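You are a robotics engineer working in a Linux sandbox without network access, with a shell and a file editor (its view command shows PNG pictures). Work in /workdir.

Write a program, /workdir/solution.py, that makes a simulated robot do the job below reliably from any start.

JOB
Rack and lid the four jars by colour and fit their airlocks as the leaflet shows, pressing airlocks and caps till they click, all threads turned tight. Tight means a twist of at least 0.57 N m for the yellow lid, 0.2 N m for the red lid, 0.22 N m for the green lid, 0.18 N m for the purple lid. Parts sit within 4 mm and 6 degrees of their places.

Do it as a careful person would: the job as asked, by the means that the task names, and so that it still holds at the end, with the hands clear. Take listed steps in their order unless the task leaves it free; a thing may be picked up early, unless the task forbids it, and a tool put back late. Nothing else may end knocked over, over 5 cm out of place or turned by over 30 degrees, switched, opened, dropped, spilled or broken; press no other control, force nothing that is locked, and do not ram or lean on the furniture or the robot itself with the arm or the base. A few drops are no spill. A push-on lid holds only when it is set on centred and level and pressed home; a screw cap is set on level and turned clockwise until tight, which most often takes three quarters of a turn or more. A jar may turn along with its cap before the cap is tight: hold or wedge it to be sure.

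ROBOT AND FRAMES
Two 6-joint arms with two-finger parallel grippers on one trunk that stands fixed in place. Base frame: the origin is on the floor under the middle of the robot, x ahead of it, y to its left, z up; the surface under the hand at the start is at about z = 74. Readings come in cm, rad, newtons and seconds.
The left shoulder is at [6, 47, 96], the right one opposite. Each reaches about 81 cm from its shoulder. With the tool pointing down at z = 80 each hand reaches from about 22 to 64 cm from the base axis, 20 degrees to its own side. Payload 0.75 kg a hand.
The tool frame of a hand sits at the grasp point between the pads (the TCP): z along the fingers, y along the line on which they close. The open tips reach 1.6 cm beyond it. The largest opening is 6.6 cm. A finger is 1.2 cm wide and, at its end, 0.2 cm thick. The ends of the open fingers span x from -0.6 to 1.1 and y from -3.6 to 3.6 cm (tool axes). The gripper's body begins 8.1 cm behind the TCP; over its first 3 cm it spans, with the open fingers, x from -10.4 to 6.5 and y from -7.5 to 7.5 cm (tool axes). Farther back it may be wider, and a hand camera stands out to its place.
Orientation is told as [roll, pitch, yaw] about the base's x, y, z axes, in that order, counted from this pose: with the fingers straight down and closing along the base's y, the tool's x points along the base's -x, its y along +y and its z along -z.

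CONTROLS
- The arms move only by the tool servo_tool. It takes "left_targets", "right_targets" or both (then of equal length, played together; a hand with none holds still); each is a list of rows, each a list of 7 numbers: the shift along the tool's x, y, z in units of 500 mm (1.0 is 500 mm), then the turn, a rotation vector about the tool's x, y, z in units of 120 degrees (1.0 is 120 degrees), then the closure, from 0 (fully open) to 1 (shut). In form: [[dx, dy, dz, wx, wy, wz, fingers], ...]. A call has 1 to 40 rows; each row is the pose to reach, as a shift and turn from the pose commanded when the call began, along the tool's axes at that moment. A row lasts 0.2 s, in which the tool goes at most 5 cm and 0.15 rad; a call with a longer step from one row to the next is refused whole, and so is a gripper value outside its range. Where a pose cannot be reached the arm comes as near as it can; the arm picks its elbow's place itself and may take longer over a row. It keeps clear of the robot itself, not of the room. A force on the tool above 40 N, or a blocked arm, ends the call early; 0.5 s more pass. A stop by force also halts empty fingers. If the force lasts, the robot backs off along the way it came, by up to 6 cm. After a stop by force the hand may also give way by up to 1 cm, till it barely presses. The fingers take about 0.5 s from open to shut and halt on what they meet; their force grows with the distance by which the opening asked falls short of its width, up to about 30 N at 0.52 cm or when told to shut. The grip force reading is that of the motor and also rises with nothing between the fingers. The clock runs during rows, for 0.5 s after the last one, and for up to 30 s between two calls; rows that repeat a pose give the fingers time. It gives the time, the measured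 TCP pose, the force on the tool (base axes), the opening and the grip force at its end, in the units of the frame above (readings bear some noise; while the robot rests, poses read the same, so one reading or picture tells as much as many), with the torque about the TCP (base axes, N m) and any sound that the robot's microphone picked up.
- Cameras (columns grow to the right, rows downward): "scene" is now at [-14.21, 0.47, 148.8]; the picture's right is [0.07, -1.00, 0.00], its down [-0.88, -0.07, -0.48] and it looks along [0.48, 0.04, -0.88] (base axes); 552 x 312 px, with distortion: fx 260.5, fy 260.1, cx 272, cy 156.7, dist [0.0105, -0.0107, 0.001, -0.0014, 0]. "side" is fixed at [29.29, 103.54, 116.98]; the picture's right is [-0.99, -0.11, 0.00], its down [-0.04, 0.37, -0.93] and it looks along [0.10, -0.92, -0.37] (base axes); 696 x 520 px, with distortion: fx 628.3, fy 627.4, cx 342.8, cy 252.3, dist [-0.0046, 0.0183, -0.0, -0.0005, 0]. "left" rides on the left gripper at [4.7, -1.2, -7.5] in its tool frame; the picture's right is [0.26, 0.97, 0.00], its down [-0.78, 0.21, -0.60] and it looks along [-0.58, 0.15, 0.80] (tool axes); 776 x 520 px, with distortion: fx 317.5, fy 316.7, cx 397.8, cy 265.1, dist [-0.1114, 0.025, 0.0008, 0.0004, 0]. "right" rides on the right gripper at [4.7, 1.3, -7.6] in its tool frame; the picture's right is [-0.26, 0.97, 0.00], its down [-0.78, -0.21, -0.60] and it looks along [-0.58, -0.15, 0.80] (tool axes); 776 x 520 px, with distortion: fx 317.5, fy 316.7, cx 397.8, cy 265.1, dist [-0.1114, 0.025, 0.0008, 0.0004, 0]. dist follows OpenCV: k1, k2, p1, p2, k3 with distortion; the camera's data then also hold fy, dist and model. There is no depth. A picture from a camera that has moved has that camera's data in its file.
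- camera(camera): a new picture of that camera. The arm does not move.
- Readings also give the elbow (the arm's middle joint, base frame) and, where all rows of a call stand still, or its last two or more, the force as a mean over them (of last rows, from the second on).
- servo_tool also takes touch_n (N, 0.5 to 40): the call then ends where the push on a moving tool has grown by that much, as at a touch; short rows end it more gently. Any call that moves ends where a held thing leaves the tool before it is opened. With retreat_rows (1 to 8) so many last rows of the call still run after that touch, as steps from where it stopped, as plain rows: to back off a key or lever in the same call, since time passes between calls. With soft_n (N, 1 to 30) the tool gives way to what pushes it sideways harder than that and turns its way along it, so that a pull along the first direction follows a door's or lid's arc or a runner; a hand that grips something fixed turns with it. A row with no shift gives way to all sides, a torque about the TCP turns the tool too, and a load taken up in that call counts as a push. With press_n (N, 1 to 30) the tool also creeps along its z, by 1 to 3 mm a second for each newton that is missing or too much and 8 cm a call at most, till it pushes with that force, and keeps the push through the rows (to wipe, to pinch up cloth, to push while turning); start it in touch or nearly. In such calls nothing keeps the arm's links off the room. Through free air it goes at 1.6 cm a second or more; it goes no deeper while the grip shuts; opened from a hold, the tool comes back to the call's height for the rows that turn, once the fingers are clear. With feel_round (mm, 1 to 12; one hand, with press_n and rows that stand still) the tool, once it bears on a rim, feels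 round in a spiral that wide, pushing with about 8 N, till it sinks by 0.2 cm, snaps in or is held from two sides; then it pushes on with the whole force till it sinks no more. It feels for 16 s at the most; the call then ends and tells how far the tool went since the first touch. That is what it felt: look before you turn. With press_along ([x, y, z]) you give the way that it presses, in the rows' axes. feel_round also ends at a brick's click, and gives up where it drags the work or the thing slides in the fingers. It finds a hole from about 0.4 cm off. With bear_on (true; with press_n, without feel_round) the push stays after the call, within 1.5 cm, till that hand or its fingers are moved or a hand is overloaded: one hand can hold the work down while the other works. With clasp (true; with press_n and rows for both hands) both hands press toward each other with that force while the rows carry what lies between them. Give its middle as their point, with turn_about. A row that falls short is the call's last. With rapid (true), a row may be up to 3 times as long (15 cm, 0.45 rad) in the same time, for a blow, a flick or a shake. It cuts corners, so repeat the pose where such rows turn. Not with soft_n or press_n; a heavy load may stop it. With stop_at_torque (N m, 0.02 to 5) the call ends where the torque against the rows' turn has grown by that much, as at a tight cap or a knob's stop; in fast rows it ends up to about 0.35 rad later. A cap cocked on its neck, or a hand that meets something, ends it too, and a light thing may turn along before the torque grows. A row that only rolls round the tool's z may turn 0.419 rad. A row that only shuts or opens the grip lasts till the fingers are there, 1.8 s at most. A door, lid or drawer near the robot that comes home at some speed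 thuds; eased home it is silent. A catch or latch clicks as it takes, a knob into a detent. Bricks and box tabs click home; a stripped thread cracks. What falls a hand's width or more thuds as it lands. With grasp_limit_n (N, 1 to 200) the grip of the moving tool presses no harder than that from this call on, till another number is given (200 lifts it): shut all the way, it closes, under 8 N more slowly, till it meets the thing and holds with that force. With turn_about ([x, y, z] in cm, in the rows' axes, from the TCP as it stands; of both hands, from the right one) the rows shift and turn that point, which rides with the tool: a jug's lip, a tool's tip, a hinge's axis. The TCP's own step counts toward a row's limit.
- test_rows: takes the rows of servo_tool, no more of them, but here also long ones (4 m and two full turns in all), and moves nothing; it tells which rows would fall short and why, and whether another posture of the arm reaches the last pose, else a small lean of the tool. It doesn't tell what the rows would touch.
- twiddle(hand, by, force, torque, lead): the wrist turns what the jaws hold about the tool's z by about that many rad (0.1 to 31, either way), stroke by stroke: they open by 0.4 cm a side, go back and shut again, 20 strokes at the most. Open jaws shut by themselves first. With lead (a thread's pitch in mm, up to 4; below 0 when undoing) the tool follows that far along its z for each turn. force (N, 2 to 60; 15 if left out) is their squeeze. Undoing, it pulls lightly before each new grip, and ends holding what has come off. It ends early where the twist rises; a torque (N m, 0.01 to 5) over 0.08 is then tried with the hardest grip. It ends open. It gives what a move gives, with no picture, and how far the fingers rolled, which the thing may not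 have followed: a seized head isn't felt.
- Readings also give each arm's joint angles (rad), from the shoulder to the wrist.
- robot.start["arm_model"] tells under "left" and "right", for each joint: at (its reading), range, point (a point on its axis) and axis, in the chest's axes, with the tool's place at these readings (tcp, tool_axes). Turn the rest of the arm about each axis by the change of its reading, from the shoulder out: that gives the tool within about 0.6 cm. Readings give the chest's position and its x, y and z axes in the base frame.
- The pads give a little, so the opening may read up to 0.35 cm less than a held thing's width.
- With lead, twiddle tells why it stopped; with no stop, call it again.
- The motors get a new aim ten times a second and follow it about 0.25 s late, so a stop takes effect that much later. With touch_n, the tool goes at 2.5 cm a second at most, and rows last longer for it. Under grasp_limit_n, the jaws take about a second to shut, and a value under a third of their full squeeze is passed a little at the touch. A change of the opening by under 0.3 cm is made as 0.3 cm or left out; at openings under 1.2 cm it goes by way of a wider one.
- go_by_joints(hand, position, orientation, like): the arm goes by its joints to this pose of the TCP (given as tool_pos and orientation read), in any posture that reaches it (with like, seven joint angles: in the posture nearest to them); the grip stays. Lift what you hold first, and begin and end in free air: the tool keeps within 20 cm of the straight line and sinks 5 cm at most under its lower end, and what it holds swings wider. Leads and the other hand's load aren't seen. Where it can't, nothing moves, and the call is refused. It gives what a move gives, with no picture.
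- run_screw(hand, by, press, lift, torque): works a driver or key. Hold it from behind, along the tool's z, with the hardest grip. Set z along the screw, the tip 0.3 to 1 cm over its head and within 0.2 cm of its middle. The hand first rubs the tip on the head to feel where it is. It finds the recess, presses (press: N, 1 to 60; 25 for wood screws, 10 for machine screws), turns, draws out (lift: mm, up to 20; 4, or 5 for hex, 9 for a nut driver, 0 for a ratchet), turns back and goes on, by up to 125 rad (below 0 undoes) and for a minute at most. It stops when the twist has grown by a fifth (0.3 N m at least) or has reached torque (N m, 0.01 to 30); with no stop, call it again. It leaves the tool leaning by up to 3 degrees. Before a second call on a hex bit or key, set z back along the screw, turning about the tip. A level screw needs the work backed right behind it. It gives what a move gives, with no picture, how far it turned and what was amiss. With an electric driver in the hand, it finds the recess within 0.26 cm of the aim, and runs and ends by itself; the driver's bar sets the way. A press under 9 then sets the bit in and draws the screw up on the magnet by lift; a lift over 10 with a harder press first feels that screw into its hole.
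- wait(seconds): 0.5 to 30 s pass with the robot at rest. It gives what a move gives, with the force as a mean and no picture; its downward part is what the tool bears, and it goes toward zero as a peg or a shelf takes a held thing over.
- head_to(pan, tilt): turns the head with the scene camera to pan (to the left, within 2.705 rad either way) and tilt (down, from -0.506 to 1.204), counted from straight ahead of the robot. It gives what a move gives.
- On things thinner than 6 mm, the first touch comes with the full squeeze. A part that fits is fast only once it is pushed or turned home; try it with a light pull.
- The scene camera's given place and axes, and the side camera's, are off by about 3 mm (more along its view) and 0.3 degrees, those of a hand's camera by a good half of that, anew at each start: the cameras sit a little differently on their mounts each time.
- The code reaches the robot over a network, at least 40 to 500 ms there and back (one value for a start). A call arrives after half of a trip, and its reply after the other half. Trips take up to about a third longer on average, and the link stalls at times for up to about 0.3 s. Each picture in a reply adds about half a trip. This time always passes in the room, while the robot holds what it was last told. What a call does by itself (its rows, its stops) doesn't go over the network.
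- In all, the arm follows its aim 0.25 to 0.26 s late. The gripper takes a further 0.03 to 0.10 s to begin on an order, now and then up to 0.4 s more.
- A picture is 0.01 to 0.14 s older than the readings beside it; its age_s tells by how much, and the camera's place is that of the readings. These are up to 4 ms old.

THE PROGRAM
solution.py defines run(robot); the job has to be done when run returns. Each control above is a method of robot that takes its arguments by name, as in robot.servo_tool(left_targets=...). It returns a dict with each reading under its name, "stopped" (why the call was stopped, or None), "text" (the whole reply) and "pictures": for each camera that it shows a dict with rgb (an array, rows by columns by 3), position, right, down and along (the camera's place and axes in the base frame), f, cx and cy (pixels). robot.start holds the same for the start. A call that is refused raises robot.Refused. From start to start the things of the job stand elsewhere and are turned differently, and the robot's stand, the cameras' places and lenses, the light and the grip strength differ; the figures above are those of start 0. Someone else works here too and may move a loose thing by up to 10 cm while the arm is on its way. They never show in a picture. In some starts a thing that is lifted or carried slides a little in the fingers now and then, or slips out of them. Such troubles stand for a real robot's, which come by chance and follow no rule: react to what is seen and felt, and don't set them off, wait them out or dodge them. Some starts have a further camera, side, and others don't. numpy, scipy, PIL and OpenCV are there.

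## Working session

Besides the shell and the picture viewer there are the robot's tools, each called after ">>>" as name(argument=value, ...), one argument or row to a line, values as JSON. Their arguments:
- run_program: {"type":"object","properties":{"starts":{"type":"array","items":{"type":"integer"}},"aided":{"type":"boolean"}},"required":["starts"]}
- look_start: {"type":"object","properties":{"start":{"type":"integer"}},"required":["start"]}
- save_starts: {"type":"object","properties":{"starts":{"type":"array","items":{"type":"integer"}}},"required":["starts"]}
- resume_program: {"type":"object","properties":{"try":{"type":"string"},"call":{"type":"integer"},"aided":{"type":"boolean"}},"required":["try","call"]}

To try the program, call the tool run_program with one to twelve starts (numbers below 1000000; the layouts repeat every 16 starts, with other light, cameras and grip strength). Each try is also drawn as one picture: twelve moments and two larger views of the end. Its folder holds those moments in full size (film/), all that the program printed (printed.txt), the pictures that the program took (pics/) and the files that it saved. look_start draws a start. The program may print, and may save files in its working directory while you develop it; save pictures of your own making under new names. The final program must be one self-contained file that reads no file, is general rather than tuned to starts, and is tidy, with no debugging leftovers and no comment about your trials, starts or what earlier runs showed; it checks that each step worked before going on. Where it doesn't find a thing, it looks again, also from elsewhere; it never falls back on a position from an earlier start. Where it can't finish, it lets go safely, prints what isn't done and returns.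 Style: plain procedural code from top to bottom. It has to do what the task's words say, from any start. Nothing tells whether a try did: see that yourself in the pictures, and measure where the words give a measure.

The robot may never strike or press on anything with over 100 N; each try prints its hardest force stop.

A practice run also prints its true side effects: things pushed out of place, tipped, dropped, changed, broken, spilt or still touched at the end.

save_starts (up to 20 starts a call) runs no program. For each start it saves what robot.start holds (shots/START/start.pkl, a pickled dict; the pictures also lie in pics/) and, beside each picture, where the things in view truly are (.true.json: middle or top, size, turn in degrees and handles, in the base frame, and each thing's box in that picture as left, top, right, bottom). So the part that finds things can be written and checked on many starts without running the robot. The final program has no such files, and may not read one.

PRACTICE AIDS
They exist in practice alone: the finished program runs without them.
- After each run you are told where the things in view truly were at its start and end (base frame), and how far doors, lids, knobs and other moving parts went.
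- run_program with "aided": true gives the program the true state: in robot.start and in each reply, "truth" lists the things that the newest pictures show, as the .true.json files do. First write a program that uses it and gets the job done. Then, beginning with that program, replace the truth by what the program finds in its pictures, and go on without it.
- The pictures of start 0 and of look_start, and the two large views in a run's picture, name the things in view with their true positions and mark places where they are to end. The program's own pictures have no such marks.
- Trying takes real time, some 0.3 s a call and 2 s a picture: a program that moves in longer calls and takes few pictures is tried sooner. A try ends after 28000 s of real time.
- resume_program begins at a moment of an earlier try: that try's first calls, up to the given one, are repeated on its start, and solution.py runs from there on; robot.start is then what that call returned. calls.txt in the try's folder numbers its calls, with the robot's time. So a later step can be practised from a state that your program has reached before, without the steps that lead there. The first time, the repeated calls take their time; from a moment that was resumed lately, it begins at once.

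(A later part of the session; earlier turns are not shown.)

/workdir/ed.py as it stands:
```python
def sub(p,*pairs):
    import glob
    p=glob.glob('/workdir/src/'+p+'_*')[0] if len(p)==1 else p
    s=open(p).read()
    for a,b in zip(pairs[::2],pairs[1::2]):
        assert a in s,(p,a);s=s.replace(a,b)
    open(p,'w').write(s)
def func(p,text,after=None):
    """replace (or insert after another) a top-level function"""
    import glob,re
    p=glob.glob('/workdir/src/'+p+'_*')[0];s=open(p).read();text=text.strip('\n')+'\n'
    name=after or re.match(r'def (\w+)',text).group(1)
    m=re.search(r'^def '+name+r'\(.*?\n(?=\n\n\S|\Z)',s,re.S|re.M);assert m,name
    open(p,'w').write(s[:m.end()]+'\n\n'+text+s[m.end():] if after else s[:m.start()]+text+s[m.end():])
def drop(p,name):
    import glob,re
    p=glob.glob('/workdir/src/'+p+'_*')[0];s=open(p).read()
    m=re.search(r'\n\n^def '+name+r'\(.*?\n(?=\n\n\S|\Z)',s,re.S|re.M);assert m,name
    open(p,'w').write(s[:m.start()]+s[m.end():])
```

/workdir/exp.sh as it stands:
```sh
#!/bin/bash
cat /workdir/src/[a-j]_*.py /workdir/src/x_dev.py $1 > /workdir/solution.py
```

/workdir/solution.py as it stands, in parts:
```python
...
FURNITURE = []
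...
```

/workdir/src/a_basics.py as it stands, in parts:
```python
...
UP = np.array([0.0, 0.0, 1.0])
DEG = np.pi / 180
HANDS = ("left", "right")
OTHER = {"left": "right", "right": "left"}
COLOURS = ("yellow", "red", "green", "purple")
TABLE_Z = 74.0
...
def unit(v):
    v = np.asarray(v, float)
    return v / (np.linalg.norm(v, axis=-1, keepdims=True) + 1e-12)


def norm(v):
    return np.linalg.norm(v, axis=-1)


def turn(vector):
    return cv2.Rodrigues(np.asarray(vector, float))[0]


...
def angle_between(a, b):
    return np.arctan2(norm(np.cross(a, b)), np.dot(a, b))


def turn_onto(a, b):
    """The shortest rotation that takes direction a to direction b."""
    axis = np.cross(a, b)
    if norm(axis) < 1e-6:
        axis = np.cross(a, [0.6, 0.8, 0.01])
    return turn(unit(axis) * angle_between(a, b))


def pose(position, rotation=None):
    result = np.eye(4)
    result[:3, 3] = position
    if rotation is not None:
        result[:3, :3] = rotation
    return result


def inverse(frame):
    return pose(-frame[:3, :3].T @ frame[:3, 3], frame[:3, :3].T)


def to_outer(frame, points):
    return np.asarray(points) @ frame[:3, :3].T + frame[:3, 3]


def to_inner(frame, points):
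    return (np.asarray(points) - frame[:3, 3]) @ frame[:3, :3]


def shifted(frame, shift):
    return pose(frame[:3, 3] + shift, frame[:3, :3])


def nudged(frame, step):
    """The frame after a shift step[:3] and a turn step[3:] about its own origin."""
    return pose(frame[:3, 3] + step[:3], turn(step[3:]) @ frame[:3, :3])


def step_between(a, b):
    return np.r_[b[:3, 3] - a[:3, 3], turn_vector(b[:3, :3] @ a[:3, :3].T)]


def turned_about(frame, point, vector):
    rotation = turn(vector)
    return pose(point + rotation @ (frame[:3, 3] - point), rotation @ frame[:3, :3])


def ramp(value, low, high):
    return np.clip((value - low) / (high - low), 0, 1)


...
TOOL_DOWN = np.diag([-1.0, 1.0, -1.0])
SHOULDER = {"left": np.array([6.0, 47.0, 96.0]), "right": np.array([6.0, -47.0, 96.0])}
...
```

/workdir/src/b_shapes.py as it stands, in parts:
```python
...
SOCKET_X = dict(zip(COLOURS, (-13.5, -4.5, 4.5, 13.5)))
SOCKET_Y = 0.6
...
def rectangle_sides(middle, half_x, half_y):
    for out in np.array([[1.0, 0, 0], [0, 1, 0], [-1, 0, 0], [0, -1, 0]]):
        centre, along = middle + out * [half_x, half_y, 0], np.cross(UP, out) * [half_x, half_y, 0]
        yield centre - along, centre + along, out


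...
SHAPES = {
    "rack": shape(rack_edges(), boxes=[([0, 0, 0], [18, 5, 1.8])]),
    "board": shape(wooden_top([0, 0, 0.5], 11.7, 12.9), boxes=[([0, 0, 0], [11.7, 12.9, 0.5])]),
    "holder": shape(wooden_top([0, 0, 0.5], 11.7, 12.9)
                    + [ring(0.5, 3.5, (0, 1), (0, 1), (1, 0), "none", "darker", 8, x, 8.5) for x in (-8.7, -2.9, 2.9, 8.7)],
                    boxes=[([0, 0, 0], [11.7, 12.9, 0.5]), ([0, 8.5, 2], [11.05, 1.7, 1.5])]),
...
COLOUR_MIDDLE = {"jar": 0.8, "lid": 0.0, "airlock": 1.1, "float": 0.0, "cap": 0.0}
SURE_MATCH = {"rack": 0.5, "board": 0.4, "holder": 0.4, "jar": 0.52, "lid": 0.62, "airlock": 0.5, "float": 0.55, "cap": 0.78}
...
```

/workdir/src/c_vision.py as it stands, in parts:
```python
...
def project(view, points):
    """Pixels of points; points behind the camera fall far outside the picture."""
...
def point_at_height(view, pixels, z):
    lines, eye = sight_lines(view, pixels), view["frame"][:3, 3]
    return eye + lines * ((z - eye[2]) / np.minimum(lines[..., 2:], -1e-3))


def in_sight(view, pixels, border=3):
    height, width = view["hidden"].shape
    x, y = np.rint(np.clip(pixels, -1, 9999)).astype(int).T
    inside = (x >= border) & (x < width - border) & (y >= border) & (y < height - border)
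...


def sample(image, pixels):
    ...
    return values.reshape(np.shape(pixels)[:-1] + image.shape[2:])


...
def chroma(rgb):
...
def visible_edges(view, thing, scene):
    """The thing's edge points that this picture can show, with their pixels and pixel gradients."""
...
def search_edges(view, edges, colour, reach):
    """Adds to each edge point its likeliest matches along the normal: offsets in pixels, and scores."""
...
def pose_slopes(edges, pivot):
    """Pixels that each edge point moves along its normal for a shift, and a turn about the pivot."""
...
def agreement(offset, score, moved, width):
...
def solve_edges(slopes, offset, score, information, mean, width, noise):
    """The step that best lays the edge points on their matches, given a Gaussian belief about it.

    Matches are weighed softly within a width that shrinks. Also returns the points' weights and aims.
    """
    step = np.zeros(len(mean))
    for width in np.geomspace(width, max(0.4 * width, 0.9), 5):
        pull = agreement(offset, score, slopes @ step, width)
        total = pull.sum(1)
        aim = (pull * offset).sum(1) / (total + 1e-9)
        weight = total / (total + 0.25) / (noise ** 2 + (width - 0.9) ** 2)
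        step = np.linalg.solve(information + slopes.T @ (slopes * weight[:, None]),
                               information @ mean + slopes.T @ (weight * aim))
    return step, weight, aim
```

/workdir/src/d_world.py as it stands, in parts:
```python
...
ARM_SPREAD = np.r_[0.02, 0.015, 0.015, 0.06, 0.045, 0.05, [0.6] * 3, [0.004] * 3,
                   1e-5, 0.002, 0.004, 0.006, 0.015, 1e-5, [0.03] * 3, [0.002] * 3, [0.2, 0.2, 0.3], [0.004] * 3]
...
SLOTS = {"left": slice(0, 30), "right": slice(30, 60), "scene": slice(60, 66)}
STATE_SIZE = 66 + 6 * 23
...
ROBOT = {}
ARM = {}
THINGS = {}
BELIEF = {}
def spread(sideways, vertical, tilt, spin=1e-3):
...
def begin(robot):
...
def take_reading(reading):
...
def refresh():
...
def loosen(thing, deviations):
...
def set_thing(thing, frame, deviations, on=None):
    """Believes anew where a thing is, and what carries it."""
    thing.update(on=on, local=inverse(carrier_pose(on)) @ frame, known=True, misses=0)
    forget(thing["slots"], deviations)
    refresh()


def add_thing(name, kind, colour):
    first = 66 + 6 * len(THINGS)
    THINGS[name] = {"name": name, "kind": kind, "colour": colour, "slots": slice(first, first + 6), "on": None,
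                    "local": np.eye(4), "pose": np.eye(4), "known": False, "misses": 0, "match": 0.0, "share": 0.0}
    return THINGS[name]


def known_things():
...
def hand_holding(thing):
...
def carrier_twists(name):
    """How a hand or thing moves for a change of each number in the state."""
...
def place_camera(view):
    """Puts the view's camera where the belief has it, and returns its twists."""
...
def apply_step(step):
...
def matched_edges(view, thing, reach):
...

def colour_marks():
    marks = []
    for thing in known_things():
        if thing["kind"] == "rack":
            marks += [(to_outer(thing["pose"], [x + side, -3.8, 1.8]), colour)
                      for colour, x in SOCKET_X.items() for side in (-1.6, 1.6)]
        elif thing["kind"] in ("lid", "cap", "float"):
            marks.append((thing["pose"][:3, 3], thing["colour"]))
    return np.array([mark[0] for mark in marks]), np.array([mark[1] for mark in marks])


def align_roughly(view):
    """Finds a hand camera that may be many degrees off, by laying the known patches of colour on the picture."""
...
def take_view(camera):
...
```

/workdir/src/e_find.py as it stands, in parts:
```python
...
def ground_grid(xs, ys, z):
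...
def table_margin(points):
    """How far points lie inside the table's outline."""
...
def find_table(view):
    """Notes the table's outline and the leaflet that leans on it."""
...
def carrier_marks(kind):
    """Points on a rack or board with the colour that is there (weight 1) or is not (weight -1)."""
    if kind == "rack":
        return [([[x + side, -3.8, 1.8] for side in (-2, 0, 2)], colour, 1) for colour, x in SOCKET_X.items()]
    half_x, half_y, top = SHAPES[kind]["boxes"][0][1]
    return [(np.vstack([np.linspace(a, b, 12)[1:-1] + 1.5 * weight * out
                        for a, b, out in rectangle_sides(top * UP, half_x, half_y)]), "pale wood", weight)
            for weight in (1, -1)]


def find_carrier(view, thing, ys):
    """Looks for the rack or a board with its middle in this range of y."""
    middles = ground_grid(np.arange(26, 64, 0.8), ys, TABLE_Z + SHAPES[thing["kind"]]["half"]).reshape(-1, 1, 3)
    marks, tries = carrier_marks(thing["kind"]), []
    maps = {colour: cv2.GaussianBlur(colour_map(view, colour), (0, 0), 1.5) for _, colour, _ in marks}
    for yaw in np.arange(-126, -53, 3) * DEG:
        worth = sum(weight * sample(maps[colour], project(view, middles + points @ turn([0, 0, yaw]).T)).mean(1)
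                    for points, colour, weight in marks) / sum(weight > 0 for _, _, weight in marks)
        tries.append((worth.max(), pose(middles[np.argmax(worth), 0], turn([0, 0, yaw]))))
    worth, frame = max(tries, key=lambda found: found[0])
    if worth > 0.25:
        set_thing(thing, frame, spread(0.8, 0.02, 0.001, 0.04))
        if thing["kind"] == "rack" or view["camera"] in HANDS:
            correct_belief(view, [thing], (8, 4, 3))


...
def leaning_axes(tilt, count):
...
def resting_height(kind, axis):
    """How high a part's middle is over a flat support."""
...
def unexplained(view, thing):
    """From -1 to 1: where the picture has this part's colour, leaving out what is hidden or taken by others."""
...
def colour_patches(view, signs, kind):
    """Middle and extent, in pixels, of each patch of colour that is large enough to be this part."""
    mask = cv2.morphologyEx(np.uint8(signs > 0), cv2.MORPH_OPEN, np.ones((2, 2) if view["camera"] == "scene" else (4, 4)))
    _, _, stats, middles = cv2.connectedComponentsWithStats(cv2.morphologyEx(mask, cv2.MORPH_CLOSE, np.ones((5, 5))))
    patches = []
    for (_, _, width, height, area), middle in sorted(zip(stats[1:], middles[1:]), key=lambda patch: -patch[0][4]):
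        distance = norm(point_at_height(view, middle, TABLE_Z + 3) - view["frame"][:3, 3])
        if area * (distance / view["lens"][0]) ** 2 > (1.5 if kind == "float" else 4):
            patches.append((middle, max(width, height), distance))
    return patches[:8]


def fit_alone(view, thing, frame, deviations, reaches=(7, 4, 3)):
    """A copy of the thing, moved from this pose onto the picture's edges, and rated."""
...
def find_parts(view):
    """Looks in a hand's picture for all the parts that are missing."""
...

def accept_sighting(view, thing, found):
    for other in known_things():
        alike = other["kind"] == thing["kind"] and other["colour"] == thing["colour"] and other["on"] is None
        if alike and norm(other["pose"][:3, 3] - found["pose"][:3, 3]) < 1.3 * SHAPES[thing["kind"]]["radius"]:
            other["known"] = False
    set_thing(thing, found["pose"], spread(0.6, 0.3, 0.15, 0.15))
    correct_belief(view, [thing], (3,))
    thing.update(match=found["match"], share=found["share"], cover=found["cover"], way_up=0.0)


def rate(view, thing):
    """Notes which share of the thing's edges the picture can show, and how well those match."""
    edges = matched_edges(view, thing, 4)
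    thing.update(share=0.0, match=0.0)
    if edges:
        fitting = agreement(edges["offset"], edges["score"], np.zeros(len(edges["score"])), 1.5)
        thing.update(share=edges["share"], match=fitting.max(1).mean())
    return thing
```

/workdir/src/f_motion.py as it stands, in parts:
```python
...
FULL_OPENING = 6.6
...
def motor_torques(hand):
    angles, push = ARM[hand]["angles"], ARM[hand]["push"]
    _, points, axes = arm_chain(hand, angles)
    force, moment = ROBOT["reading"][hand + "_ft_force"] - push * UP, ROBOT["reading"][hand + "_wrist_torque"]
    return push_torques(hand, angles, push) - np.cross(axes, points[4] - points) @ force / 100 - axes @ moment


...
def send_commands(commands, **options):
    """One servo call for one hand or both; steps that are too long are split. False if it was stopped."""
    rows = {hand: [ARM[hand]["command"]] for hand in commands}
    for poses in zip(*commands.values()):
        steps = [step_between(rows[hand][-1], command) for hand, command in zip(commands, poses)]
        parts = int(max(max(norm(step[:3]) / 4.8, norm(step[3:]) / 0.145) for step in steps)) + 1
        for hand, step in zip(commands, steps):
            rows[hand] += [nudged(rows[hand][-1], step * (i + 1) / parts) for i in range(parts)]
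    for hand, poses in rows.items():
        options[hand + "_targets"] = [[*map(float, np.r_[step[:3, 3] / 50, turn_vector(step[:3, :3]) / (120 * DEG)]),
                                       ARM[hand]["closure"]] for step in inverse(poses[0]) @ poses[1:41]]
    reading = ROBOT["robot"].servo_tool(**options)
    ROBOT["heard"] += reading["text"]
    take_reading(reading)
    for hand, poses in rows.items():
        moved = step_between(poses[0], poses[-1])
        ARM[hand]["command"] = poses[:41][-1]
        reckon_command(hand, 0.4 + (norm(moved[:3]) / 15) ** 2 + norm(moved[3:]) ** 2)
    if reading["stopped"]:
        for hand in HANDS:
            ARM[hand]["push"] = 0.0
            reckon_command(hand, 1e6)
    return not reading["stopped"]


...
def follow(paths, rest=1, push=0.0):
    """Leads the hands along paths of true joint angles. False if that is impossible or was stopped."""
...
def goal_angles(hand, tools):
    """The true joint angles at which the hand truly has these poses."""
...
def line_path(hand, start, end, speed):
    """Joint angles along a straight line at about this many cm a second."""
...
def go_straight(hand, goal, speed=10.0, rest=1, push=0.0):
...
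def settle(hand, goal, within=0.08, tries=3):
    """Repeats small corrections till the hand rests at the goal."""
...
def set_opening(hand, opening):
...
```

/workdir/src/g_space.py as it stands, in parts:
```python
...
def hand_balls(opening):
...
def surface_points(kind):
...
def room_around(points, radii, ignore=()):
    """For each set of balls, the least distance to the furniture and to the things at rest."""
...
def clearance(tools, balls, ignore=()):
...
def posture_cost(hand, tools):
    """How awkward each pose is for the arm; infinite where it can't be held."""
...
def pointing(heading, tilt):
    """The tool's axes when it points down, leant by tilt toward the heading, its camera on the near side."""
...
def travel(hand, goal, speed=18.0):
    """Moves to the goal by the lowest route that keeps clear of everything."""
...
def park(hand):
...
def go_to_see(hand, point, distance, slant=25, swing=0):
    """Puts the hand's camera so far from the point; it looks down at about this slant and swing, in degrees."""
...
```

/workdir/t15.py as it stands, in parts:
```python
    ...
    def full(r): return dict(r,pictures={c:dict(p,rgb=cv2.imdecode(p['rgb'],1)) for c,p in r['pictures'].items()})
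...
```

```bash
cd /workdir && python3 - <<'E'
from ed import *
func('d','''
def correct_belief(view, things):
    """Fits the whole belief to the edges of these things; in the end only those count that match."""
    root = np.linalg.cholesky(BELIEF["cov"] + 1e-12 * np.eye(STATE_SIZE))
    total = np.zeros(STATE_SIZE)
    for share in (1, 0.5, 0.25, 0):
        own = place_camera(view)
        rows = [(np.zeros((1, STATE_SIZE)), np.zeros((1, 3)), np.zeros((1, 3)), np.ones(1), np.ones(1))]
        for thing in things:
            edges = visible_edges(view, thing, known_things())
            if len(edges["pixels"]) >= 6:
                slopes = pose_slopes(edges, 0) @ ((carrier_twists(thing["name"]) - own) @ root)
                reach = max(3, int(share * np.clip(2.5 * norm(slopes).mean(), 7, 26)))
                search_edges(view, edges, thing["colour"], reach)
                if share or match_of(edges) > 0.7 * SURE_MATCH[thing["kind"]]:
                    rows.append((slopes, edges["offset"], edges["score"], np.full(len(slopes), reach / 2),
                                 np.hypot(1.2, 0.06 * norm(edges["slope"]))))
        slopes, offset, score, width, noise = (np.concatenate(column) for column in zip(*rows))
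        step, weight = solve_edges(slopes, offset, score, np.eye(STATE_SIZE), -total, width, noise)
        total += step
        apply_step(root @ step)
    cov = root @ np.linalg.solve(np.eye(STATE_SIZE) + slopes.T @ (slopes * weight[:, None]), root.T)
    BELIEF["cov"] = (cov + cov.T) / 2
    place_camera(view)
''')
sub('c','np.geomspace(width, max(0.4 * width, 0.9), 5)','np.geomspace(width, np.maximum(0.4 * width, 0.9), 5)','return step, weight, aim','return step, weight'," weights and aims."," weights.")
func('c','''
def match_of(edges):
    """From 0 to 1: how well the edge points lie on their matches."""
    width = np.hypot(1.5, 0.04 * norm(edges["slope"]))[:, None]
    return agreement(edges["offset"], edges["score"], np.zeros(len(width)), width).max(1).mean()
''',after='agreement')
func('e','''
def rate(view, thing):
    """Notes which share of the thing's edges the picture can show, and how well those match."""
    edges = matched_edges(view, thing, 4)
    thing.update(share=edges["share"] if edges else 0.0, match=match_of(edges) if edges else 0.0)
    return thing
''')
func('e','''
def accept_sighting(view, thing, found):
    for other in known_things():
        alike = other["kind"] == thing["kind"] and other["colour"] == thing["colour"] and other["on"] is None
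        if alike and norm(other["pose"][:3, 3] - found["pose"][:3, 3]) < 1.3 * SHAPES[thing["kind"]]["radius"]:
            other["known"] = False
    frame, tilt = found["pose"], 0.15
    if thing["kind"] == "float" and frame[2, 2] > 0.9:
        frame, tilt = pose(frame[:3, 3]), 0.01
    set_thing(thing, frame, spread(0.6, 0.45, tilt, tilt))
    correct_belief(view, [thing])
    thing.update(way_up=0.0, fitted=False)
    check_way_up(view, rate(view, thing))


def flipped(thing):
    """The thing's pose end for end, about the middle of what shows best."""
    middle = {"jar": 0.79, "airlock": 1.7}.get(thing["kind"], 0.0)
    return thing["pose"] @ pose([0, 0, 2 * middle], np.diag([1.0, -1.0, -1.0]))


def way_up_evidence(view, thing):
    """Above 0 if the top is at the end believed: a float's hollow and a jar's foot look dark."""
    eye = to_inner(thing["pose"], view["frame"][:3, 3])
    if thing["kind"] == "float":
        end = 1.7 * np.sign(eye[2]) * UP
        pixels = project(view, to_outer(thing["pose"], [end, unit(eye * [1, 1, 0])]))
        at_end, at_side = sample(view["rgb"], pixels)[:, 2] + 8
        clear = in_sight(view, pixels).all() * ramp(unit(eye - end) @ unit(end), 0.2, 0.4)
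        return clear * np.sign(eye[2]) * np.clip(2 * np.log(at_end / at_side / 0.5), -1, 1)
    if thing["kind"] == "jar":
        upper = unit((unit(eye) + thing["pose"][2, :3]) * [1, 1, 0])
        arc = np.array([[turn(a * UP) @ upper * 2.7 + z * UP for z in np.linspace(-5.7, -4.8, 10)]
                        for a in np.linspace(-0.7, 0.7, 7)])
        pixels = np.array([project(view, to_outer(frame, arc)) for frame in (thing["pose"], flipped(thing))])
        foot, beyond_mouth = np.median(sample(view["rgb"], pixels).mean(-1).min(-1), 1) + 8
        return in_sight(view, pixels).all() * np.clip(1.5 * np.log(beyond_mouth / foot), -1, 1)
    other_way = fit_alone(view, thing, flipped(thing), spread(0.2, 0.2, 0.05, 0.05), (4, 3))
    return np.clip(6 * (thing["match"] - other_way["match"]), -1, 1)


def check_way_up(view, thing):
    if thing["share"] > 0.5 and thing["pose"][2, 2] < 0.6 and thing["on"] is None:
        thing["way_up"] = min(thing["way_up"] + way_up_evidence(view, thing), 3.0)
        if thing["way_up"] < 0:
            thing.update(local=flipped(thing), way_up=-thing["way_up"])
            loosen(thing, spread(0.2, 0.1, 0.05, 0.05))
            refresh()
''')
sub('e','correct_belief(view, [thing], (8, 4, 3))','correct_belief(view, [thing])',
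'''np.linspace(a, b, 12)[1:-1] + 1.5 * weight * out
                        for a, b, out in rectangle_sides(top * UP,''','''np.linspace(a, b, 12)[1:-1] + 1.3 * weight * out
                        for a, b, out in rectangle_sides(-top * UP,''',
'> (1.5 if kind == "float" else 4):','> (1.2 if kind == "float" or view["camera"] == "scene" else 3):')
sub('d','''"known": False, "misses": 0, "match": 0.0, "share": 0.0}''','''"known": False, "match": 0.0, "share": 0.0,
                    "way_up": 0.0, "fitted": False, "tight": False}''',', known=True, misses=0)',', known=True)')
func('d','''
def colour_marks():
    marks = [([x + side, -3.8, 1.8], colour) for colour, x in SOCKET_X.items() for side in (-1.6, 1.6)]
    return to_outer(THINGS["rack"]["pose"], [mark[0] for mark in marks]), np.array([mark[1] for mark in marks])
''')
sub('f','''    for hand, poses in rows.items():
        moved''','''    ROBOT["stopped"] = reading["stopped"]
    for hand, poses in rows.items():
        moved''') if 0 else None
E
cat > src/h_look.py <<'E'


# ---------------------------------------------------------------- looking and searching

VIEW_ANGLES = ((28, 0), (35, 55), (35, -55), (8, 0))


def refit(view, thing):
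    """Tries to find a thing near where it was believed, after a nudge or a slip in the fingers."""
    steps = [np.zeros(6)]
    if thing["on"] in HANDS:
        across, closing, along = ARM[thing["on"]]["tool"][:3, :3].T
        lever = thing["pose"][:3, 3] - to_outer(ARM[thing["on"]]["tool"], [0.3, 0, 1])
        steps += [angle * np.r_[np.cross(closing, lever), closing] for angle in (-1.0, -0.6, -0.3, 0.3, 0.6, 1.0)]
        steps += [np.r_[0.7 * way, 0, 0, 0] for way in (across, -across, along, -UP)]
    doubt = spread(1.0, 0.02, 0.001, 0.06) if thing["kind"] in CARRIERS else spread(0.6, 0.5, 0.15, 0.15)
    best = max((fit_alone(view, thing, nudged(thing["pose"], step), doubt, (22, 12, 6, 3)) for step in steps),
               key=lambda fit: fit["match"] * fit["share"] ** 0.3)
    if best["match"] > max(SURE_MATCH[thing["kind"]], thing["match"] + 0.1) and best["share"] > 0.6 * thing["share"]:
        set_thing(thing, best["pose"], doubt / 2, thing["on"])
        correct_belief(view, [thing])
        rate(view, thing)


def lose(thing):
    """Gives up the belief about a thing and about all that it carries."""
    for other in known_things():
        if other["on"] == thing["name"]:
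            lose(other)
    thing.update(known=False, fitted=False, tight=False, on=None, local=thing["pose"])


def look(hand, roughly=False):
    """Takes a picture with the hand's camera and brings the belief up to date with it."""
    view = take_view(hand)
    if roughly:
        align_roughly(view)
    BELIEF["cov"][SLOTS[hand], SLOTS[hand]] += np.diag((0.01 * ARM_SPREAD) ** 2)
    things = [thing for thing in known_things()
              if norm(thing["pose"][:3, 3] - view["frame"][:3, 3]) < 36 + SHAPES[thing["kind"]]["radius"]]
    for thing in things:
        loosen(thing, spread(0.02, 0, 0, 0.001) if thing["kind"] in CARRIERS
               else spread(0.02, 0.02, 0.003, 0.003) * (3 if thing["on"] in HANDS else 1))
    correct_belief(view, things)
    for thing in things:
        sure = SURE_MATCH[thing["kind"]]
        if rate(view, thing)["share"] > 0.25 and thing["match"] < sure:
            refit(view, thing)
        if thing["kind"] == "rack" and thing["share"] > 0.3 and thing["match"] < 0.5 * sure:
            find_carrier(view, thing, thing["pose"][1, 3] + np.arange(-12, 12, 0.8))
        elif thing["kind"] not in CARRIERS and thing["on"] is None:
            check_way_up(view, thing)
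            if thing["share"] > 0.55 and thing["match"] < 0.55 * sure:
                lose(thing)
    find_parts(view)
    return view


def nearer_hand(point):
    return min(HANDS, key=lambda hand: norm(point - SHOULDER[hand]))


def look_at(point, turn_of_view=0, distance=26):
    hand = nearer_hand(point)
    return go_to_see(hand, point, distance, *VIEW_ANGLES[turn_of_view % len(VIEW_ANGLES)]) and look(hand)


def overview(pan=0.1, tilt=1.0):
    for hand in HANDS:
        park(hand)
    take_reading(ROBOT["robot"].head_to(pan=pan, tilt=tilt))
    return take_view("scene")


def missing_parts(kinds):
    return [thing for thing in THINGS.values() if thing["kind"] in kinds and not thing["known"]]


def search(kinds):
    """Looks closely wherever the head's picture shows a missing part's colour, then all over the table."""
    scene = overview()
    holder, rack = THINGS["holder"]["pose"], THINGS["rack"]["pose"]
    sweep = [to_outer(holder, [x, 12, 1]) for x in (-5, 6)] + [to_outer(rack, [x, 3, 2]) for x in (-10, 10)]
    grid = ground_grid(np.arange(30, 75, 14), np.arange(-60, 80, 17), TABLE_Z + 2).reshape(-1, 3)
    visits = []
    while missing_parts(kinds) and len(visits) < 40:
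        missing = missing_parts(kinds)
        hints = [point_at_height(scene, middle, TABLE_Z + (6 if thing["kind"] == "jar" else 2)) for thing in missing
                 for middle, _, _ in colour_patches(scene, unexplained(scene, thing), thing["kind"])[:3]]
        home = missing[0]["pose"] if missing[0]["pose"][2, 3] else THINGS["board" if missing[0]["colour"] in COLOURS else "holder"]["pose"]
        spots = [(point, 0) for point in hints] + [(home[:3, 3], 0.9)]
        spots += [(point, 1 + norm(point - home[:3, 3]) / 60) for point in sweep]
        spots += [(point, 1.3 + norm(point - home[:3, 3]) / 60) for point in grid[table_margin(grid) > 3]]
        counts = [sum(norm(point - visit) < 5 for visit in visits) for point, _ in spots]
        choice = int(np.argmin([0.7 * count + delay for count, (_, delay) in zip(counts, spots)]))
        visits.append(spots[choice][0])
        look_at(visits[-1], counts[choice] + 3 * (choice > len(hints)))
    return not missing_parts(kinds)


def survey():
    """Finds the table and the rack, learns both arms' errors from views of the rack, and finds all parts."""
    for kind in CARRIERS:
        add_thing(kind, kind, "wood")
    for kind, colour in (("lid", None), ("jar", None), ("float", "blue"), ("cap", "white"), ("airlock", "clear")):
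        for number, own in enumerate(COLOURS):
            add_thing(f"{kind} {number + 1}" if colour else f"{own} {kind}", kind, colour or own)
    rack = THINGS["rack"]
    for pan, tilt in ((0.1, 1.0), (0.4, 0.9), (-0.3, 0.9)):
        scene = overview(pan, tilt)
        find_carrier(scene, rack, np.arange(-30, 40, 0.8))
        if rack["known"]:
            break
    else:
        return False
    find_table(scene)
    for name, side in (("board", 1), ("holder", -1)):
        find_carrier(scene, THINGS[name], rack["pose"][1, 3] + side * np.arange(20, 50, 0.8))
    for hand, side, board in (("right", 1, THINGS["holder"]), ("left", -1, THINGS["board"])):
        for slant, swing in ((25, 0), (35, 55), (15, -55)):
            go_to_see(hand, to_outer(rack["pose"], [6 * side, 0, 2]), 28, slant, swing)
            look(hand, roughly=True)
        for depth, slant, swing in ((-5, 20, 0), (11, 20, 25 * side)) if board["known"] else ():
            go_to_see(hand, to_outer(board["pose"], [3 * side, depth, 2]), 29, slant, swing)
            look(hand)
    if missing_parts(COLOUR_MIDDLE):
        search(COLOUR_MIDDLE)
    return True


def make_sure_of(thing):
    """Looks at a lying part from other sides till it is clear which end is its top."""
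    for turn_of_view in (1, 2, 0, 3):
        if thing["known"] and thing["pose"][2, 2] < 0.6 and thing["way_up"] < 0.9:
            look_at(thing["pose"][:3, 3], turn_of_view, 23)
E
cat > src/i_plan.py <<'E'


# ---------------------------------------------------------------- choosing grasps
# A grip is a height on the part's axis, how far beyond the TCP that point lies, and the width there.
# A hold is the tool's pose in the part's frame; it may be spun freely about the part's axis.
# A place has the pose of the part in it and, unless it is flat ground, the thing whose mouth takes the part.

GRIPS = {"jar": [(4.6, 1.0, 4.4), (1.6, 0.6, 5.6)], "lid": [(0.15, 1.05, 5.2)], "cap": [(0.3, 1.15, 3.8)],
         "airlock": [(2.8, 0.9, 3.2), (1.0, 0.9, 3.2)], "float": [(0.6, 1.1, 2.15)]}
SLANTS = np.array([-135, -120, -105, -90, -70, -50, -30, -15, 0, 15, 25, 35, 45, 55, 70, 90, 105, 120, 135]) * DEG
SPINS = np.array([pose(0, turn(angle * UP)) for angle in np.arange(24) * 15 * DEG])
SEAT_DEPTH = {"jar": 2.6, "lid": 0.75, "airlock": 2.4, "float": 1.2, "cap": 0.93}
DETOUR = 12.0


def mouth_of(place):
    return to_outer(THINGS[place["on"]]["pose"], place["mouth"])


def seat_in(parent, kind, colour=None):
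    mouth = [SOCKET_X[colour], SOCKET_Y, 1.8] if kind == "jar" else SHAPES[parent["kind"]]["half"] * UP
    place = {"on": parent["name"], "mouth": mouth}
    return dict(place, pose=pose(mouth_of(place) + (SHAPES[kind]["half"] - SEAT_DEPTH[kind]) * UP))


def part_on(parent, kind):
    return next((thing for thing in known_things() if thing["on"] == parent["name"] and thing["kind"] == kind), None)


def grasp_costs(hand, tools, opening, ignore):
    """How awkward and how cramped the hand is at each pose."""
    cost = posture_cost(hand, tools) + (tools[..., 2, 1] / 0.35) ** 2 + 4 * ramp(tools[..., 2, 2], -0.9, -0.4) ** 2
    cost[(tools[..., 2, 2] > -0.45) | (abs(tools[..., 2, 1]) > 0.6)] = np.inf
    fine = np.isfinite(cost)
    if fine.any():
        balls = hand_balls(opening)
        room, room_above = (clearance(pose(rise * UP) @ tools[fine], balls, ignore) for rise in (0, 0.8))
        liftable = np.isfinite(posture_cost(hand, pose(4 * UP) @ tools[fine]))
        cramped = 3 * ramp(-room_above, -0.9, 0) ** 2 + 4 * ramp(-room, -0.4, 0) ** 2
        cost[fine] += np.where((room > 0.04) & liftable, cramped, np.inf)
    return cost


def sight_cost(hand, kind, holds):
    """How badly the hand's camera sees a part held like this go into its seat."""
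    cameras = holds @ ARM[hand]["mount"]
    line = unit(-(SHAPES[kind]["half"] + 0.5) * UP - cameras[..., :3, 3])
    off_middle = np.arccos((line * cameras[..., :3, 2]).sum(-1)) / DEG
    slant = np.arctan2(-holds[..., 2, 0], -holds[..., 2, 2]) / DEG
    cost = ((slant - (20 if kind == "jar" else 28)) / 14) ** 2 + (kind != "jar") * (np.maximum(off_middle - 36, 0) / 3) ** 2
    return np.where((slant > -5) & (slant < 66) & ((kind != "jar") | (holds[..., 2, 3] > 4)), cost, np.inf)


def costs_at(place, hand, thing, holds, opening):
    """For each hold, the least cost of the hand with the part in this place, and the tool's pose for it."""
    tools = place["pose"] @ SPINS @ holds[:, None]
    cost = grasp_costs(hand, tools, opening, (thing["name"], place["on"]))
    if "mouth" in place:
        cost += sight_cost(hand, thing["kind"], holds)[:, None]
    return cost.min(1), tools[np.arange(len(holds)), cost.argmin(1)]


def holds_for(grip, aside=0.0):
    return np.array([pose(grip[0] * UP, pointing(0, slant)) @ pose([-0.3, aside, -grip[1]]) for slant in SLANTS])


def all_costs_at(place, thing, gap=0.8, aside=0.0):
    """costs_at for each hand, grip and slant."""
    found = [[costs_at(place, hand, thing, holds_for(grip, aside), min(grip[2] + 2 * gap, FULL_OPENING))
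              for grip in GRIPS[thing["kind"]]] for hand in HANDS]
    cost, tools = (np.array([[pair[i] for pair in row] for row in found]) for i in (0, 1))
    if thing["kind"] == "jar" and place["pose"][2, 2] < 0.8:
        cost[:, 0] = np.inf
    return cost, tools


def free_spots(thing):
    """A few roomy, flat spots: handy for the left arm, for the right one, and for both."""
    grid = ground_grid(np.arange(28, 60, 1.5), np.arange(-60, 70, 1.5), TABLE_Z).reshape(-1, 3)
    grid = grid[table_margin(grid) > 8]
    size = max(SHAPES[thing["kind"]]["half"], SHAPES[thing["kind"]]["radius"])
    for board in known_things():
        if board["kind"] in ("board", "holder"):
            grid[(abs(to_inner(board["pose"], grid)[:, :2]) < np.array([11.7, 12.9]) - size - 1).all(1), 2] += 1
    circle, ignore = np.array(leaning_axes(90 * DEG, 16)), (thing["name"],)
    clear = [room_around(grid[:, None] + radius * circle + 0.9 * UP, 0, ignore) > 0.8 for radius in np.arange(0, size + 6, 1.0)]
    room = np.cumprod(clear, 0).sum(0) - 1 - size
    left, right = (norm((grid - SHOULDER[hand])[:, :2]) for hand in HANDS)
    spots = []
    for cost in [abs(left - 38) + 0.15 * right, abs(right - 38) + 0.15 * left] + [np.maximum(left, right)] * 3:
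        cost = np.where(room >= 1, cost - 2.5 * room, np.inf)
        for spot in spots:
            cost[norm(grid - spot) < 5] = np.inf
        if np.isfinite(cost.min()):
            spots.append(grid[np.argmin(cost)])
    return spots


def stopovers(thing, goal):
    """Places where the part can be put down to be taken anew."""
    kind = thing["kind"]
    places = [{"on": None, "pose": pose(spot + resting_height(kind, axis) * UP, turn_onto(UP, axis))}
              for spot in free_spots(thing) for axis in [UP] * (kind != "airlock") + leaning_axes(90 * DEG, 8)]
    if kind == "airlock":
        lids = [lid for lid in known_things() if lid["tight"] and lid["name"] != goal["on"]]
        places += [seat_in(lid, kind) for lid in lids if (part_on(lid, kind) or thing) is thing]
    return places


def routes_to(thing, goal):
    """The stopovers with the cost from each on to the goal, and the cost to the goal from each grasp."""
    places = stopovers(thing, goal)
    direct = onward = all_costs_at(goal, thing, 0.5)[0]
    costs = [all_costs_at(place, thing)[0] for place in places]
    for _ in range(3):
        for place, cost in zip(places, costs):
            place["onward"] = DETOUR + 4 * (place["pose"][2, 2] < 0.5) + (cost + onward).min()
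        onward = np.min([direct] + [place["onward"] + cost for place, cost in zip(places, costs)], 0)
    return places, onward


def best_grasp(thing, onward):
    """The best way to take a part. One that lies in a tight spot is taken off centre, and rolls."""
    options = []
    lying = abs(thing["pose"][2, 2]) < 0.4
    for gap, aside, extra in [(1.0, 0, 0), (0.55, 0, 2)] + lying * [(0.7, a, 9 * abs(a)) for a in (-1.2, -0.6, 0.6, 1.2)]:
        cost, tools = all_costs_at({"on": None, "pose": thing["pose"]}, thing, gap, aside)
        cost = cost + extra + onward + thing.get("failures", 0)
        index = np.unravel_index(np.argmin(cost), cost.shape)
        width = GRIPS[thing["kind"]][index[1]][2]
        options.append({"cost": cost[index], "index": index, "hand": HANDS[index[0]], "width": width,
                        "opening": min(width + 2 * gap, FULL_OPENING), "hold": inverse(thing["pose"]) @ tools[index]})
    return min(options, key=lambda option: option["cost"])


def best_place(hand, thing, goal, places):
    """Where to take the held part, as it really sits in the fingers, and the tool's pose there."""
    options = []
    for place in [goal] + places:
        cost, tools = costs_at(place, hand, thing, inverse(thing["local"])[None], ARM[hand]["opening"] + 1)
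        options.append((cost[0] + place.get("onward", 0), place, tools[0]))
    return min(options, key=lambda option: option[0])
E
cat > src/j_job.py <<'E'


# ---------------------------------------------------------------- taking and putting

TIGHT = {"yellow": 0.57, "red": 0.2, "green": 0.22, "purple": 0.18}
WRIST_FRICTION = 0.07


def holds_still(hand, thing):
    """Whether the part is still between the fingers; if it is not, the belief about it is given up."""
    if ARM[hand]["opening"] > min(grip[2] for grip in GRIPS[thing["kind"]]) - 0.7:
        return True
    lose(thing)
    return False


def shut_on(hand, thing):
    """Closes the fingers; a round part then lies midway between them and square to them."""
    set_opening(hand, 0)
    local = inverse(ARM[hand]["tool"]) @ thing["pose"]
    local = pose(local[:3, 3] * [1, 0, 1], turn_onto(local[:3, 2], local[:3, 2] * [1, 0, 1]) @ local[:3, :3])
    set_thing(thing, ARM[hand]["tool"] @ local, np.array([0.25, 0.12, 0.25, 0.04, 0.1, 0.04]), hand)
    return holds_still(hand, thing)


def way_out(tool):
    """The direction nearest to up in which the fingers slide off a part."""
    return unit(UP - tool[:3, 1] * tool[2, 1])


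def back_off(hand, tool):
    """A pose over this one from which the camera has a good view of what was between the fingers."""
    choices = np.array([shifted(tool, up * way_out(tool) - back * tool[:3, 2]) for up, back in ((3, 4), (5, 1), (4, 0))])
    room = clearance(choices, hand_balls(FULL_OPENING))
    return choices[np.argmin(np.minimum(posture_cost(hand, choices), 99) / 4 + np.arange(3) - 6 * np.minimum(room, 1.2))]


def let_go(hand, thing, on=None):
    """Opens the fingers a little, rises off the part and looks at it."""
    set_opening(hand, min(ARM[hand]["opening"] + 1.3, FULL_OPENING))
    set_thing(thing, thing["pose"], spread(0.25, 0.25, 0.08, 0.08), on)
    ARM[hand].update(push=0.0, bound=False)
    tool = ARM[hand]["tool"]
    above = shifted(tool, 2.5 * way_out(tool))
    follow({hand: np.r_[line_path(hand, tool, above, 5), line_path(hand, above, back_off(hand, tool), 10)]})


def pick(thing, onward):
    """Takes the part by its best grasp and lifts it. Returns the hand, or None if it has to be tried anew."""
    for _ in range(3):
        grasp = best_grasp(thing, onward)
        hand, planned = grasp["hand"], thing["pose"]
        if not np.isfinite(grasp["cost"]):
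            return None
        thing.setdefault("failures", np.zeros(onward.shape))[grasp["index"]] += 2
        ARM[hand]["closure"] = 0.0
        if not (park(OTHER[hand]) and travel(hand, back_off(hand, planned @ grasp["hold"]))):
            return None
        look(hand)
        change = step_between(planned, thing["pose"])
        if not thing["known"] or (norm(change[:3]) < 0.5 and norm(change[3:]) < 0.12):
            break
    ARM[hand]["closure"] = 1 - grasp["opening"] / FULL_OPENING
    for rise in (2.8, 0):
        target = thing["pose"] @ grasp["hold"]
        if not thing["known"] or norm(step_between(planned, thing["pose"]) * [1, 1, 1, 4, 4, 4]) > 1.5:
            go_straight(hand, back_off(hand, planned @ grasp["hold"]))
            return None
        if not rise:
            settle(hand, shifted(target, 2.5 * way_out(target)), 0.2, 1)
        go_straight(hand, shifted(target, rise * way_out(target)), 8 if rise else 4)
        look(hand)
    held = False
    if thing["known"] and norm(thing["pose"][:3, 3] - planned[:3, 3]) < 2:
        settle(hand, shifted(target, (thing["pose"] @ grasp["hold"] - target)[:3, 3]), 0.15, 1)
        held = shut_on(hand, thing) and ARM[hand]["opening"] < grasp["width"] + 0.4
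    if not held:
        set_opening(hand, grasp["opening"])
        lose(thing)
    tool = ARM[hand]["tool"]
    go_straight(hand, shifted(tool, 4 * UP), 6) or go_straight(hand, shifted(tool, 3 * UP), 6)
    look(hand)
    return hand if held and holds_still(hand, thing) else None


def tool_for(thing, middle, axis=UP):
    """The tool's pose that puts the held part's middle and axis there."""
    frame = thing["pose"]
    return pose(middle, turn_onto(frame[:3, 2], axis) @ frame[:3, :3]) @ inverse(frame) @ ARM[hand_holding(thing)]["tool"]


def lay_down(hand, thing, place):
    """Lowers the part till it rests on flat ground."""
    middle, axis = place["pose"][:3, 3], place["pose"][:3, 2]
    go_straight(hand, tool_for(thing, middle + 1.0 * UP, axis))
    look(hand)
    if holds_still(hand, thing):
        go_straight(hand, tool_for(thing, middle - 0.15 * UP, axis), 3, 2)
    return holds_still(hand, thing)


def depth_in(thing, place):
    return mouth_of(place)[2] + SHAPES[thing["kind"]]["half"] - thing["pose"][2, 3]


def tool_at_depth(thing, place, depth, aside=0):
    return tool_for(thing, mouth_of(place) + aside + (SHAPES[thing["kind"]]["half"] - depth) * UP)


def enter(hand, thing, place, gripped=None):
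    """Lowers the part into the mouth. If it comes to rest on the rim, lifts it and aims anew."""
    aim, enough = {"jar": (2.6, 1.8), "lid": (1.0, 0.55), "airlock": (1.9, 1.4), "float": (1.2, 0.7),
                   "cap": (0.8, 0.4)}[thing["kind"]]
    for attempt, aside in enumerate([0, 0] + [0.13 * way for way in leaning_axes(90 * DEG, 5)]):
        for gap in (0.7,) if attempt else (1.4, 0.6):
            if not (holds_still(hand, gripped or thing) and go_straight(hand, tool_at_depth(thing, place, -gap), 5)):
                return False
            look(hand)
        if not holds_still(hand, gripped or thing):
            return False
        settle(hand, tool_at_depth(thing, place, -0.35, aside), 0.07)
        for depth in (0.9, aim) if aim > 1.5 else (aim,):
            go_straight(hand, tool_at_depth(thing, place, depth, aside), 2.5, 2)
            if depth_in(thing, place) < 0.4:
                break
        loosen(gripped or thing, spread(0.1, 0.1, 0.05, 0.05))
        look(hand)
        if not holds_still(hand, gripped or thing):
            return False
        if depth_in(thing, place) > enough and thing["pose"][2, 2] > np.cos(8 * DEG):
            return True
        go_straight(hand, shifted(ARM[hand]["tool"], (max(depth_in(thing, place), 0) + 0.6) * UP), 4)
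        if thing["kind"] != "jar":
            loosen(THINGS[place["on"]], spread(0.1, 0.03, 0.01))
    return False


def press_home(hand, thing, place):
    """Pushes harder and harder till the part clicks."""
    for push in (12, 18, 24, 29, 33):
        if "snap" not in ROBOT["heard"]:
            go_straight(hand, ARM[hand]["tool"], 2, 5, push)
    go_straight(hand, ARM[hand]["tool"], 2, 3, 2)
    return "snap" in ROBOT["heard"]


def sits_in(view, thing, place, depth):
    """Whether the picture shows the part upright in the mouth, and that deep."""
    off = thing["pose"][:3, 3] - mouth_of(place)
    return (rate(view, thing)["match"] > 0.6 * SURE_MATCH[thing["kind"]] and norm(off[:2]) < 0.5
            and abs(depth_in(thing, place) - depth) < 0.35 and thing["pose"][2, 2] > np.cos(7 * DEG))


def float_is_in(hand, thing, place):
    """Whether the float has sunk into its airlock: it shows in the mouth but doesn't stand out of it."""
    set_thing(thing, pose(mouth_of(place) - 3.05 * UP), spread(0.1, 0.05, 0.01), place["on"])
    view = look(hand)
    for rise in (0.3, 1.2):
        stuck = fit_alone(view, thing, pose(mouth_of(place) + rise * UP), spread(0.3, 0.5, 0.15), (14, 7, 3))
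        if stuck["match"] > 0.7 and stuck["pose"][2, 3] > mouth_of(place)[2] - 1:
            set_thing(thing, stuck["pose"], spread(0.2, 0.2, 0.05))
            return False
    red, blue = chroma(sample(view["rgb"], project(view, mouth_of(place) - np.c_[[1.35, 2, 2.6]] * UP)))
    return (blue - red).max() > 0.1


def put(hand, thing, place, tool, for_good):
    """Carries the part to a place and leaves it there. True if it is seen to sit in that place's mouth."""
    kind = thing["kind"]
    hover = shifted(tool, (SEAT_DEPTH[kind] * ("mouth" in place) + 2.5) * UP)
    if not travel(hand, hover if np.isfinite(posture_cost(hand, hover)) else shifted(tool, 4 * UP)):
        return False
    held_as = thing["local"]
    look(hand)
    if not holds_still(hand, thing) or angle_between(held_as[:3, 2], thing["local"][:3, 2]) > 8 * DEG:
        return False
    if "mouth" not in place:
        if lay_down(hand, thing, place):
            let_go(hand, thing)
            thing.pop("failures", None)
            look(hand)
        return False
    ROBOT["heard"] = ""
    if not enter(hand, thing, place):
        place["onward"] = place.get("onward", 0) + 100
        return False
    clicked = kind in ("airlock", "cap") and for_good and press_home(hand, thing, place)
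    let_go(hand, thing, place["on"])
    thing.pop("failures", None)
    if kind == "jar":
        set_thing(thing, pose(mouth_of(place) + 2.9 * UP), spread(0.12, 0.02, 0.005), "rack")
    sits = float_is_in(hand, thing, place) if kind == "float" else sits_in(look(hand), thing, place, SEAT_DEPTH[kind])
    thing["fitted"] = for_good and (clicked if kind in ("airlock", "cap") else sits)
    if for_good and not thing["fitted"]:
        set_thing(thing, thing["pose"], spread(0.3, 0.3, 0.1, 0.1))
    return thing["fitted"]


def bring(thing, goal, places, onward):
    """Takes the part and puts it in its seat or, if that can't be done with this grasp, down on the way."""
    hand = pick(thing, onward)
    for _ in range(5):
        if hand and thing["on"] == hand and holds_still(hand, thing):
            cost, place, tool = best_place(hand, thing, goal, places)
            if np.isfinite(cost):
                put(hand, thing, place, tool, place is goal)
    if hand and thing["on"] == hand:
        set_aside(hand, thing)


def set_aside(hand, thing):
    """Puts the held part down on the nearest free spot, as it is."""
    axis = thing["pose"][:3, 2]
    for spot in sorted(free_spots(thing), key=lambda spot: norm(spot - SHOULDER[hand])):
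        place = {"pose": pose(spot + resting_height(thing["kind"], axis) * UP, thing["pose"][:3, :3])}
        if travel(hand, tool_for(thing, place["pose"][:3, 3] + 3 * UP, axis)):
            lay_down(hand, thing, place)
            break
    let_go(hand, thing)
    look(hand)


def open_seats(kind):
    """The seats that are ready for a part of this kind, each with the parts that could go there."""
    seats = []
    for colour in COLOURS[::-1] if kind in ("jar", "lid") else COLOURS:
        jar, lid = THINGS[colour + " jar"], THINGS[colour + " lid"]
        airlock = part_on(lid, "airlock")
        if next_step(colour) == kind:
            parent = {"jar": THINGS["rack"], "lid": jar, "airlock": lid}.get(kind, airlock)
            parts = [thing for thing in known_things() if thing["kind"] == kind and not thing["fitted"]
                     and thing["colour"] not in set(COLOURS) - {colour}]
            seats.append((seat_in(parent, kind, colour), [airlock] if kind == "airlock" and airlock else parts))
    return seats


def next_step(colour):
    """What this jar needs next; None when it is complete."""
    lid = THINGS[colour + " lid"]
    if not THINGS[colour + " jar"]["fitted"]:
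        return "jar"
    if not lid["tight"]:
        return "turn" if lid["fitted"] else "lid"
    airlock = part_on(lid, "airlock")
    for kind in ("airlock", "float", "cap"):
        part = airlock if kind == "airlock" else part_on(airlock, kind)
        if not (part and part["fitted"]):
            return kind
    return None


def fit_all(kind):
    """Fits the parts of one kind, the easiest first."""
    searches = 0
    for _ in range(24):
        if open_seats(kind) and missing_parts([kind]) and searches < 2:
            searches += not search([kind])
        options = []
        for rank, (goal, parts) in enumerate(open_seats(kind)):
            if parts and (not options or min(options)[0] > (DETOUR if kind in ("jar", "lid") else 99)):
                places, onward = routes_to(parts[0], goal)
                options += [(best_grasp(part, onward)["cost"] + 8 * rank, rank, part["name"], goal, places, onward)
                            for part in parts]
        if not options or not np.isfinite(min(options)[0]):
            return
        _, _, name, goal, places, onward = min(options)
        make_sure_of(THINGS[name])
        if THINGS[name]["known"]:
            bring(THINGS[name], goal, places, onward)


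# ---------------------------------------------------------------- screwing

def twist_felt(hand):
    return -np.dot(ROBOT["reading"][hand + "_wrist_torque"], ARM[hand]["tool"][:3, 2]) - WRIST_FRICTION


def upright_tool(hand, middle, roll):
    """The pose in which the tool holds a lid from straight above, with the wrist rolled so far."""
    tool = pose(middle + 1.15 * UP, TOOL_DOWN)
    return tool @ pose(0, turn((roll - goal_angles(hand, tool)[5]) * UP)) @ pose([-0.1, 0, 0])


def roll_about(hand, tool, point, by, push):
    count = int(abs(by) / 0.13) + 2
    turns = np.outer(np.arange(1, count + 1) / count * by, tool[:3, 2])
    return follow({hand: goal_angles(hand, np.array([turned_about(tool, point, vector) for vector in turns]))}, 1, push)


def tighten_with_both_hands(hand, jar, lid):
    """Lifts the jar by its lid, has the other hand hold it, turns the lid tight and racks the jar again."""
    helper, side, wanted = OTHER[hand], np.sign(SHOULDER[hand][1]), TIGHT[lid["colour"]]
    home = ARM[hand]["tool"]
    set_thing(jar, lid["pose"] @ pose(-5.2 * UP), spread(0.05, 0.1, 0.01), lid["name"])
    go_straight(hand, shifted(home, 4 * UP), 5)
    look(hand)
    twist = 0.0
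    if jar["match"] > 0.3 or jar["share"] < 0.1:
        travel(hand, pose([37, 3 * side, 102], pointing(-90 * DEG * side, 33 * DEG)))
        ARM[helper]["closure"] = 0.0
        for back in (9, 5, 0):
            if holds_still(hand, lid):
                axes = turn_onto(-ARM[hand]["tool"][:3, 2], jar["pose"][:3, 2]) @ pointing(90 * DEG * side, 47 * DEG)
                grasp = pose(to_outer(jar["pose"], [0, 0, -1.8]), axes) @ pose([-0.3, 0, -0.4 - back])
                (travel if back == 9 else go_straight)(helper, grasp, 18 if back == 9 else 5)
                look(helper)
        if holds_still(hand, lid):
            set_opening(helper, 0)
            ARM[helper]["bound"] = True
            for _ in range(40):
                if twist < wanted + 0.15 and ARM[helper]["opening"] > 4.8:
                    step = np.clip((wanted + 0.22 - twist) / 25, 0.006, 0.03)
                    send_commands({hand: [ARM[hand]["command"] @ pose(0, turn(step * UP))] * 2})
                    twist = twist_felt(hand)
            send_commands({hand: [ARM[hand]["command"] @ pose(0, turn(-twist / 25 * UP))] * 2})
        set_opening(helper, FULL_OPENING)
        ARM[helper]["bound"] = False
        go_straight(helper, ARM[helper]["tool"] @ pose([0, 0, -9]))
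        park(helper)
    socket = seat_in(THINGS["rack"], "jar", jar["colour"])
    racked = holds_still(hand, lid) and travel(hand, shifted(home, 4.5 * UP)) and enter(hand, jar, socket, lid)
    if racked:
        set_thing(jar, pose(mouth_of(socket) + 2.9 * UP), spread(0.12, 0.02, 0.005), "rack")
    return twist * racked


def screw_tight(colour):
    """Turns the lid down in strokes; pressed into the rack, the jar resists enough for a light twist."""
    jar, lid, wanted = THINGS[colour + " jar"], THINGS[colour + " lid"], TIGHT[colour] + 0.05
    hand, neck = nearer_hand(lid["pose"][:3, 3]), seat_in(jar, "lid")
    park(OTHER[hand])
    for start, by in ((-2.6, 5.2), (-2.6, 4.4), (-0.9, 0.9), (-2.6, 2.6), (-2.6, 2.6)):
        ARM[hand]["closure"] = 0.0
        travel(hand, shifted(upright_tool(hand, lid["pose"][:3, 3], start), 2.6 * UP))
        view = look(hand)
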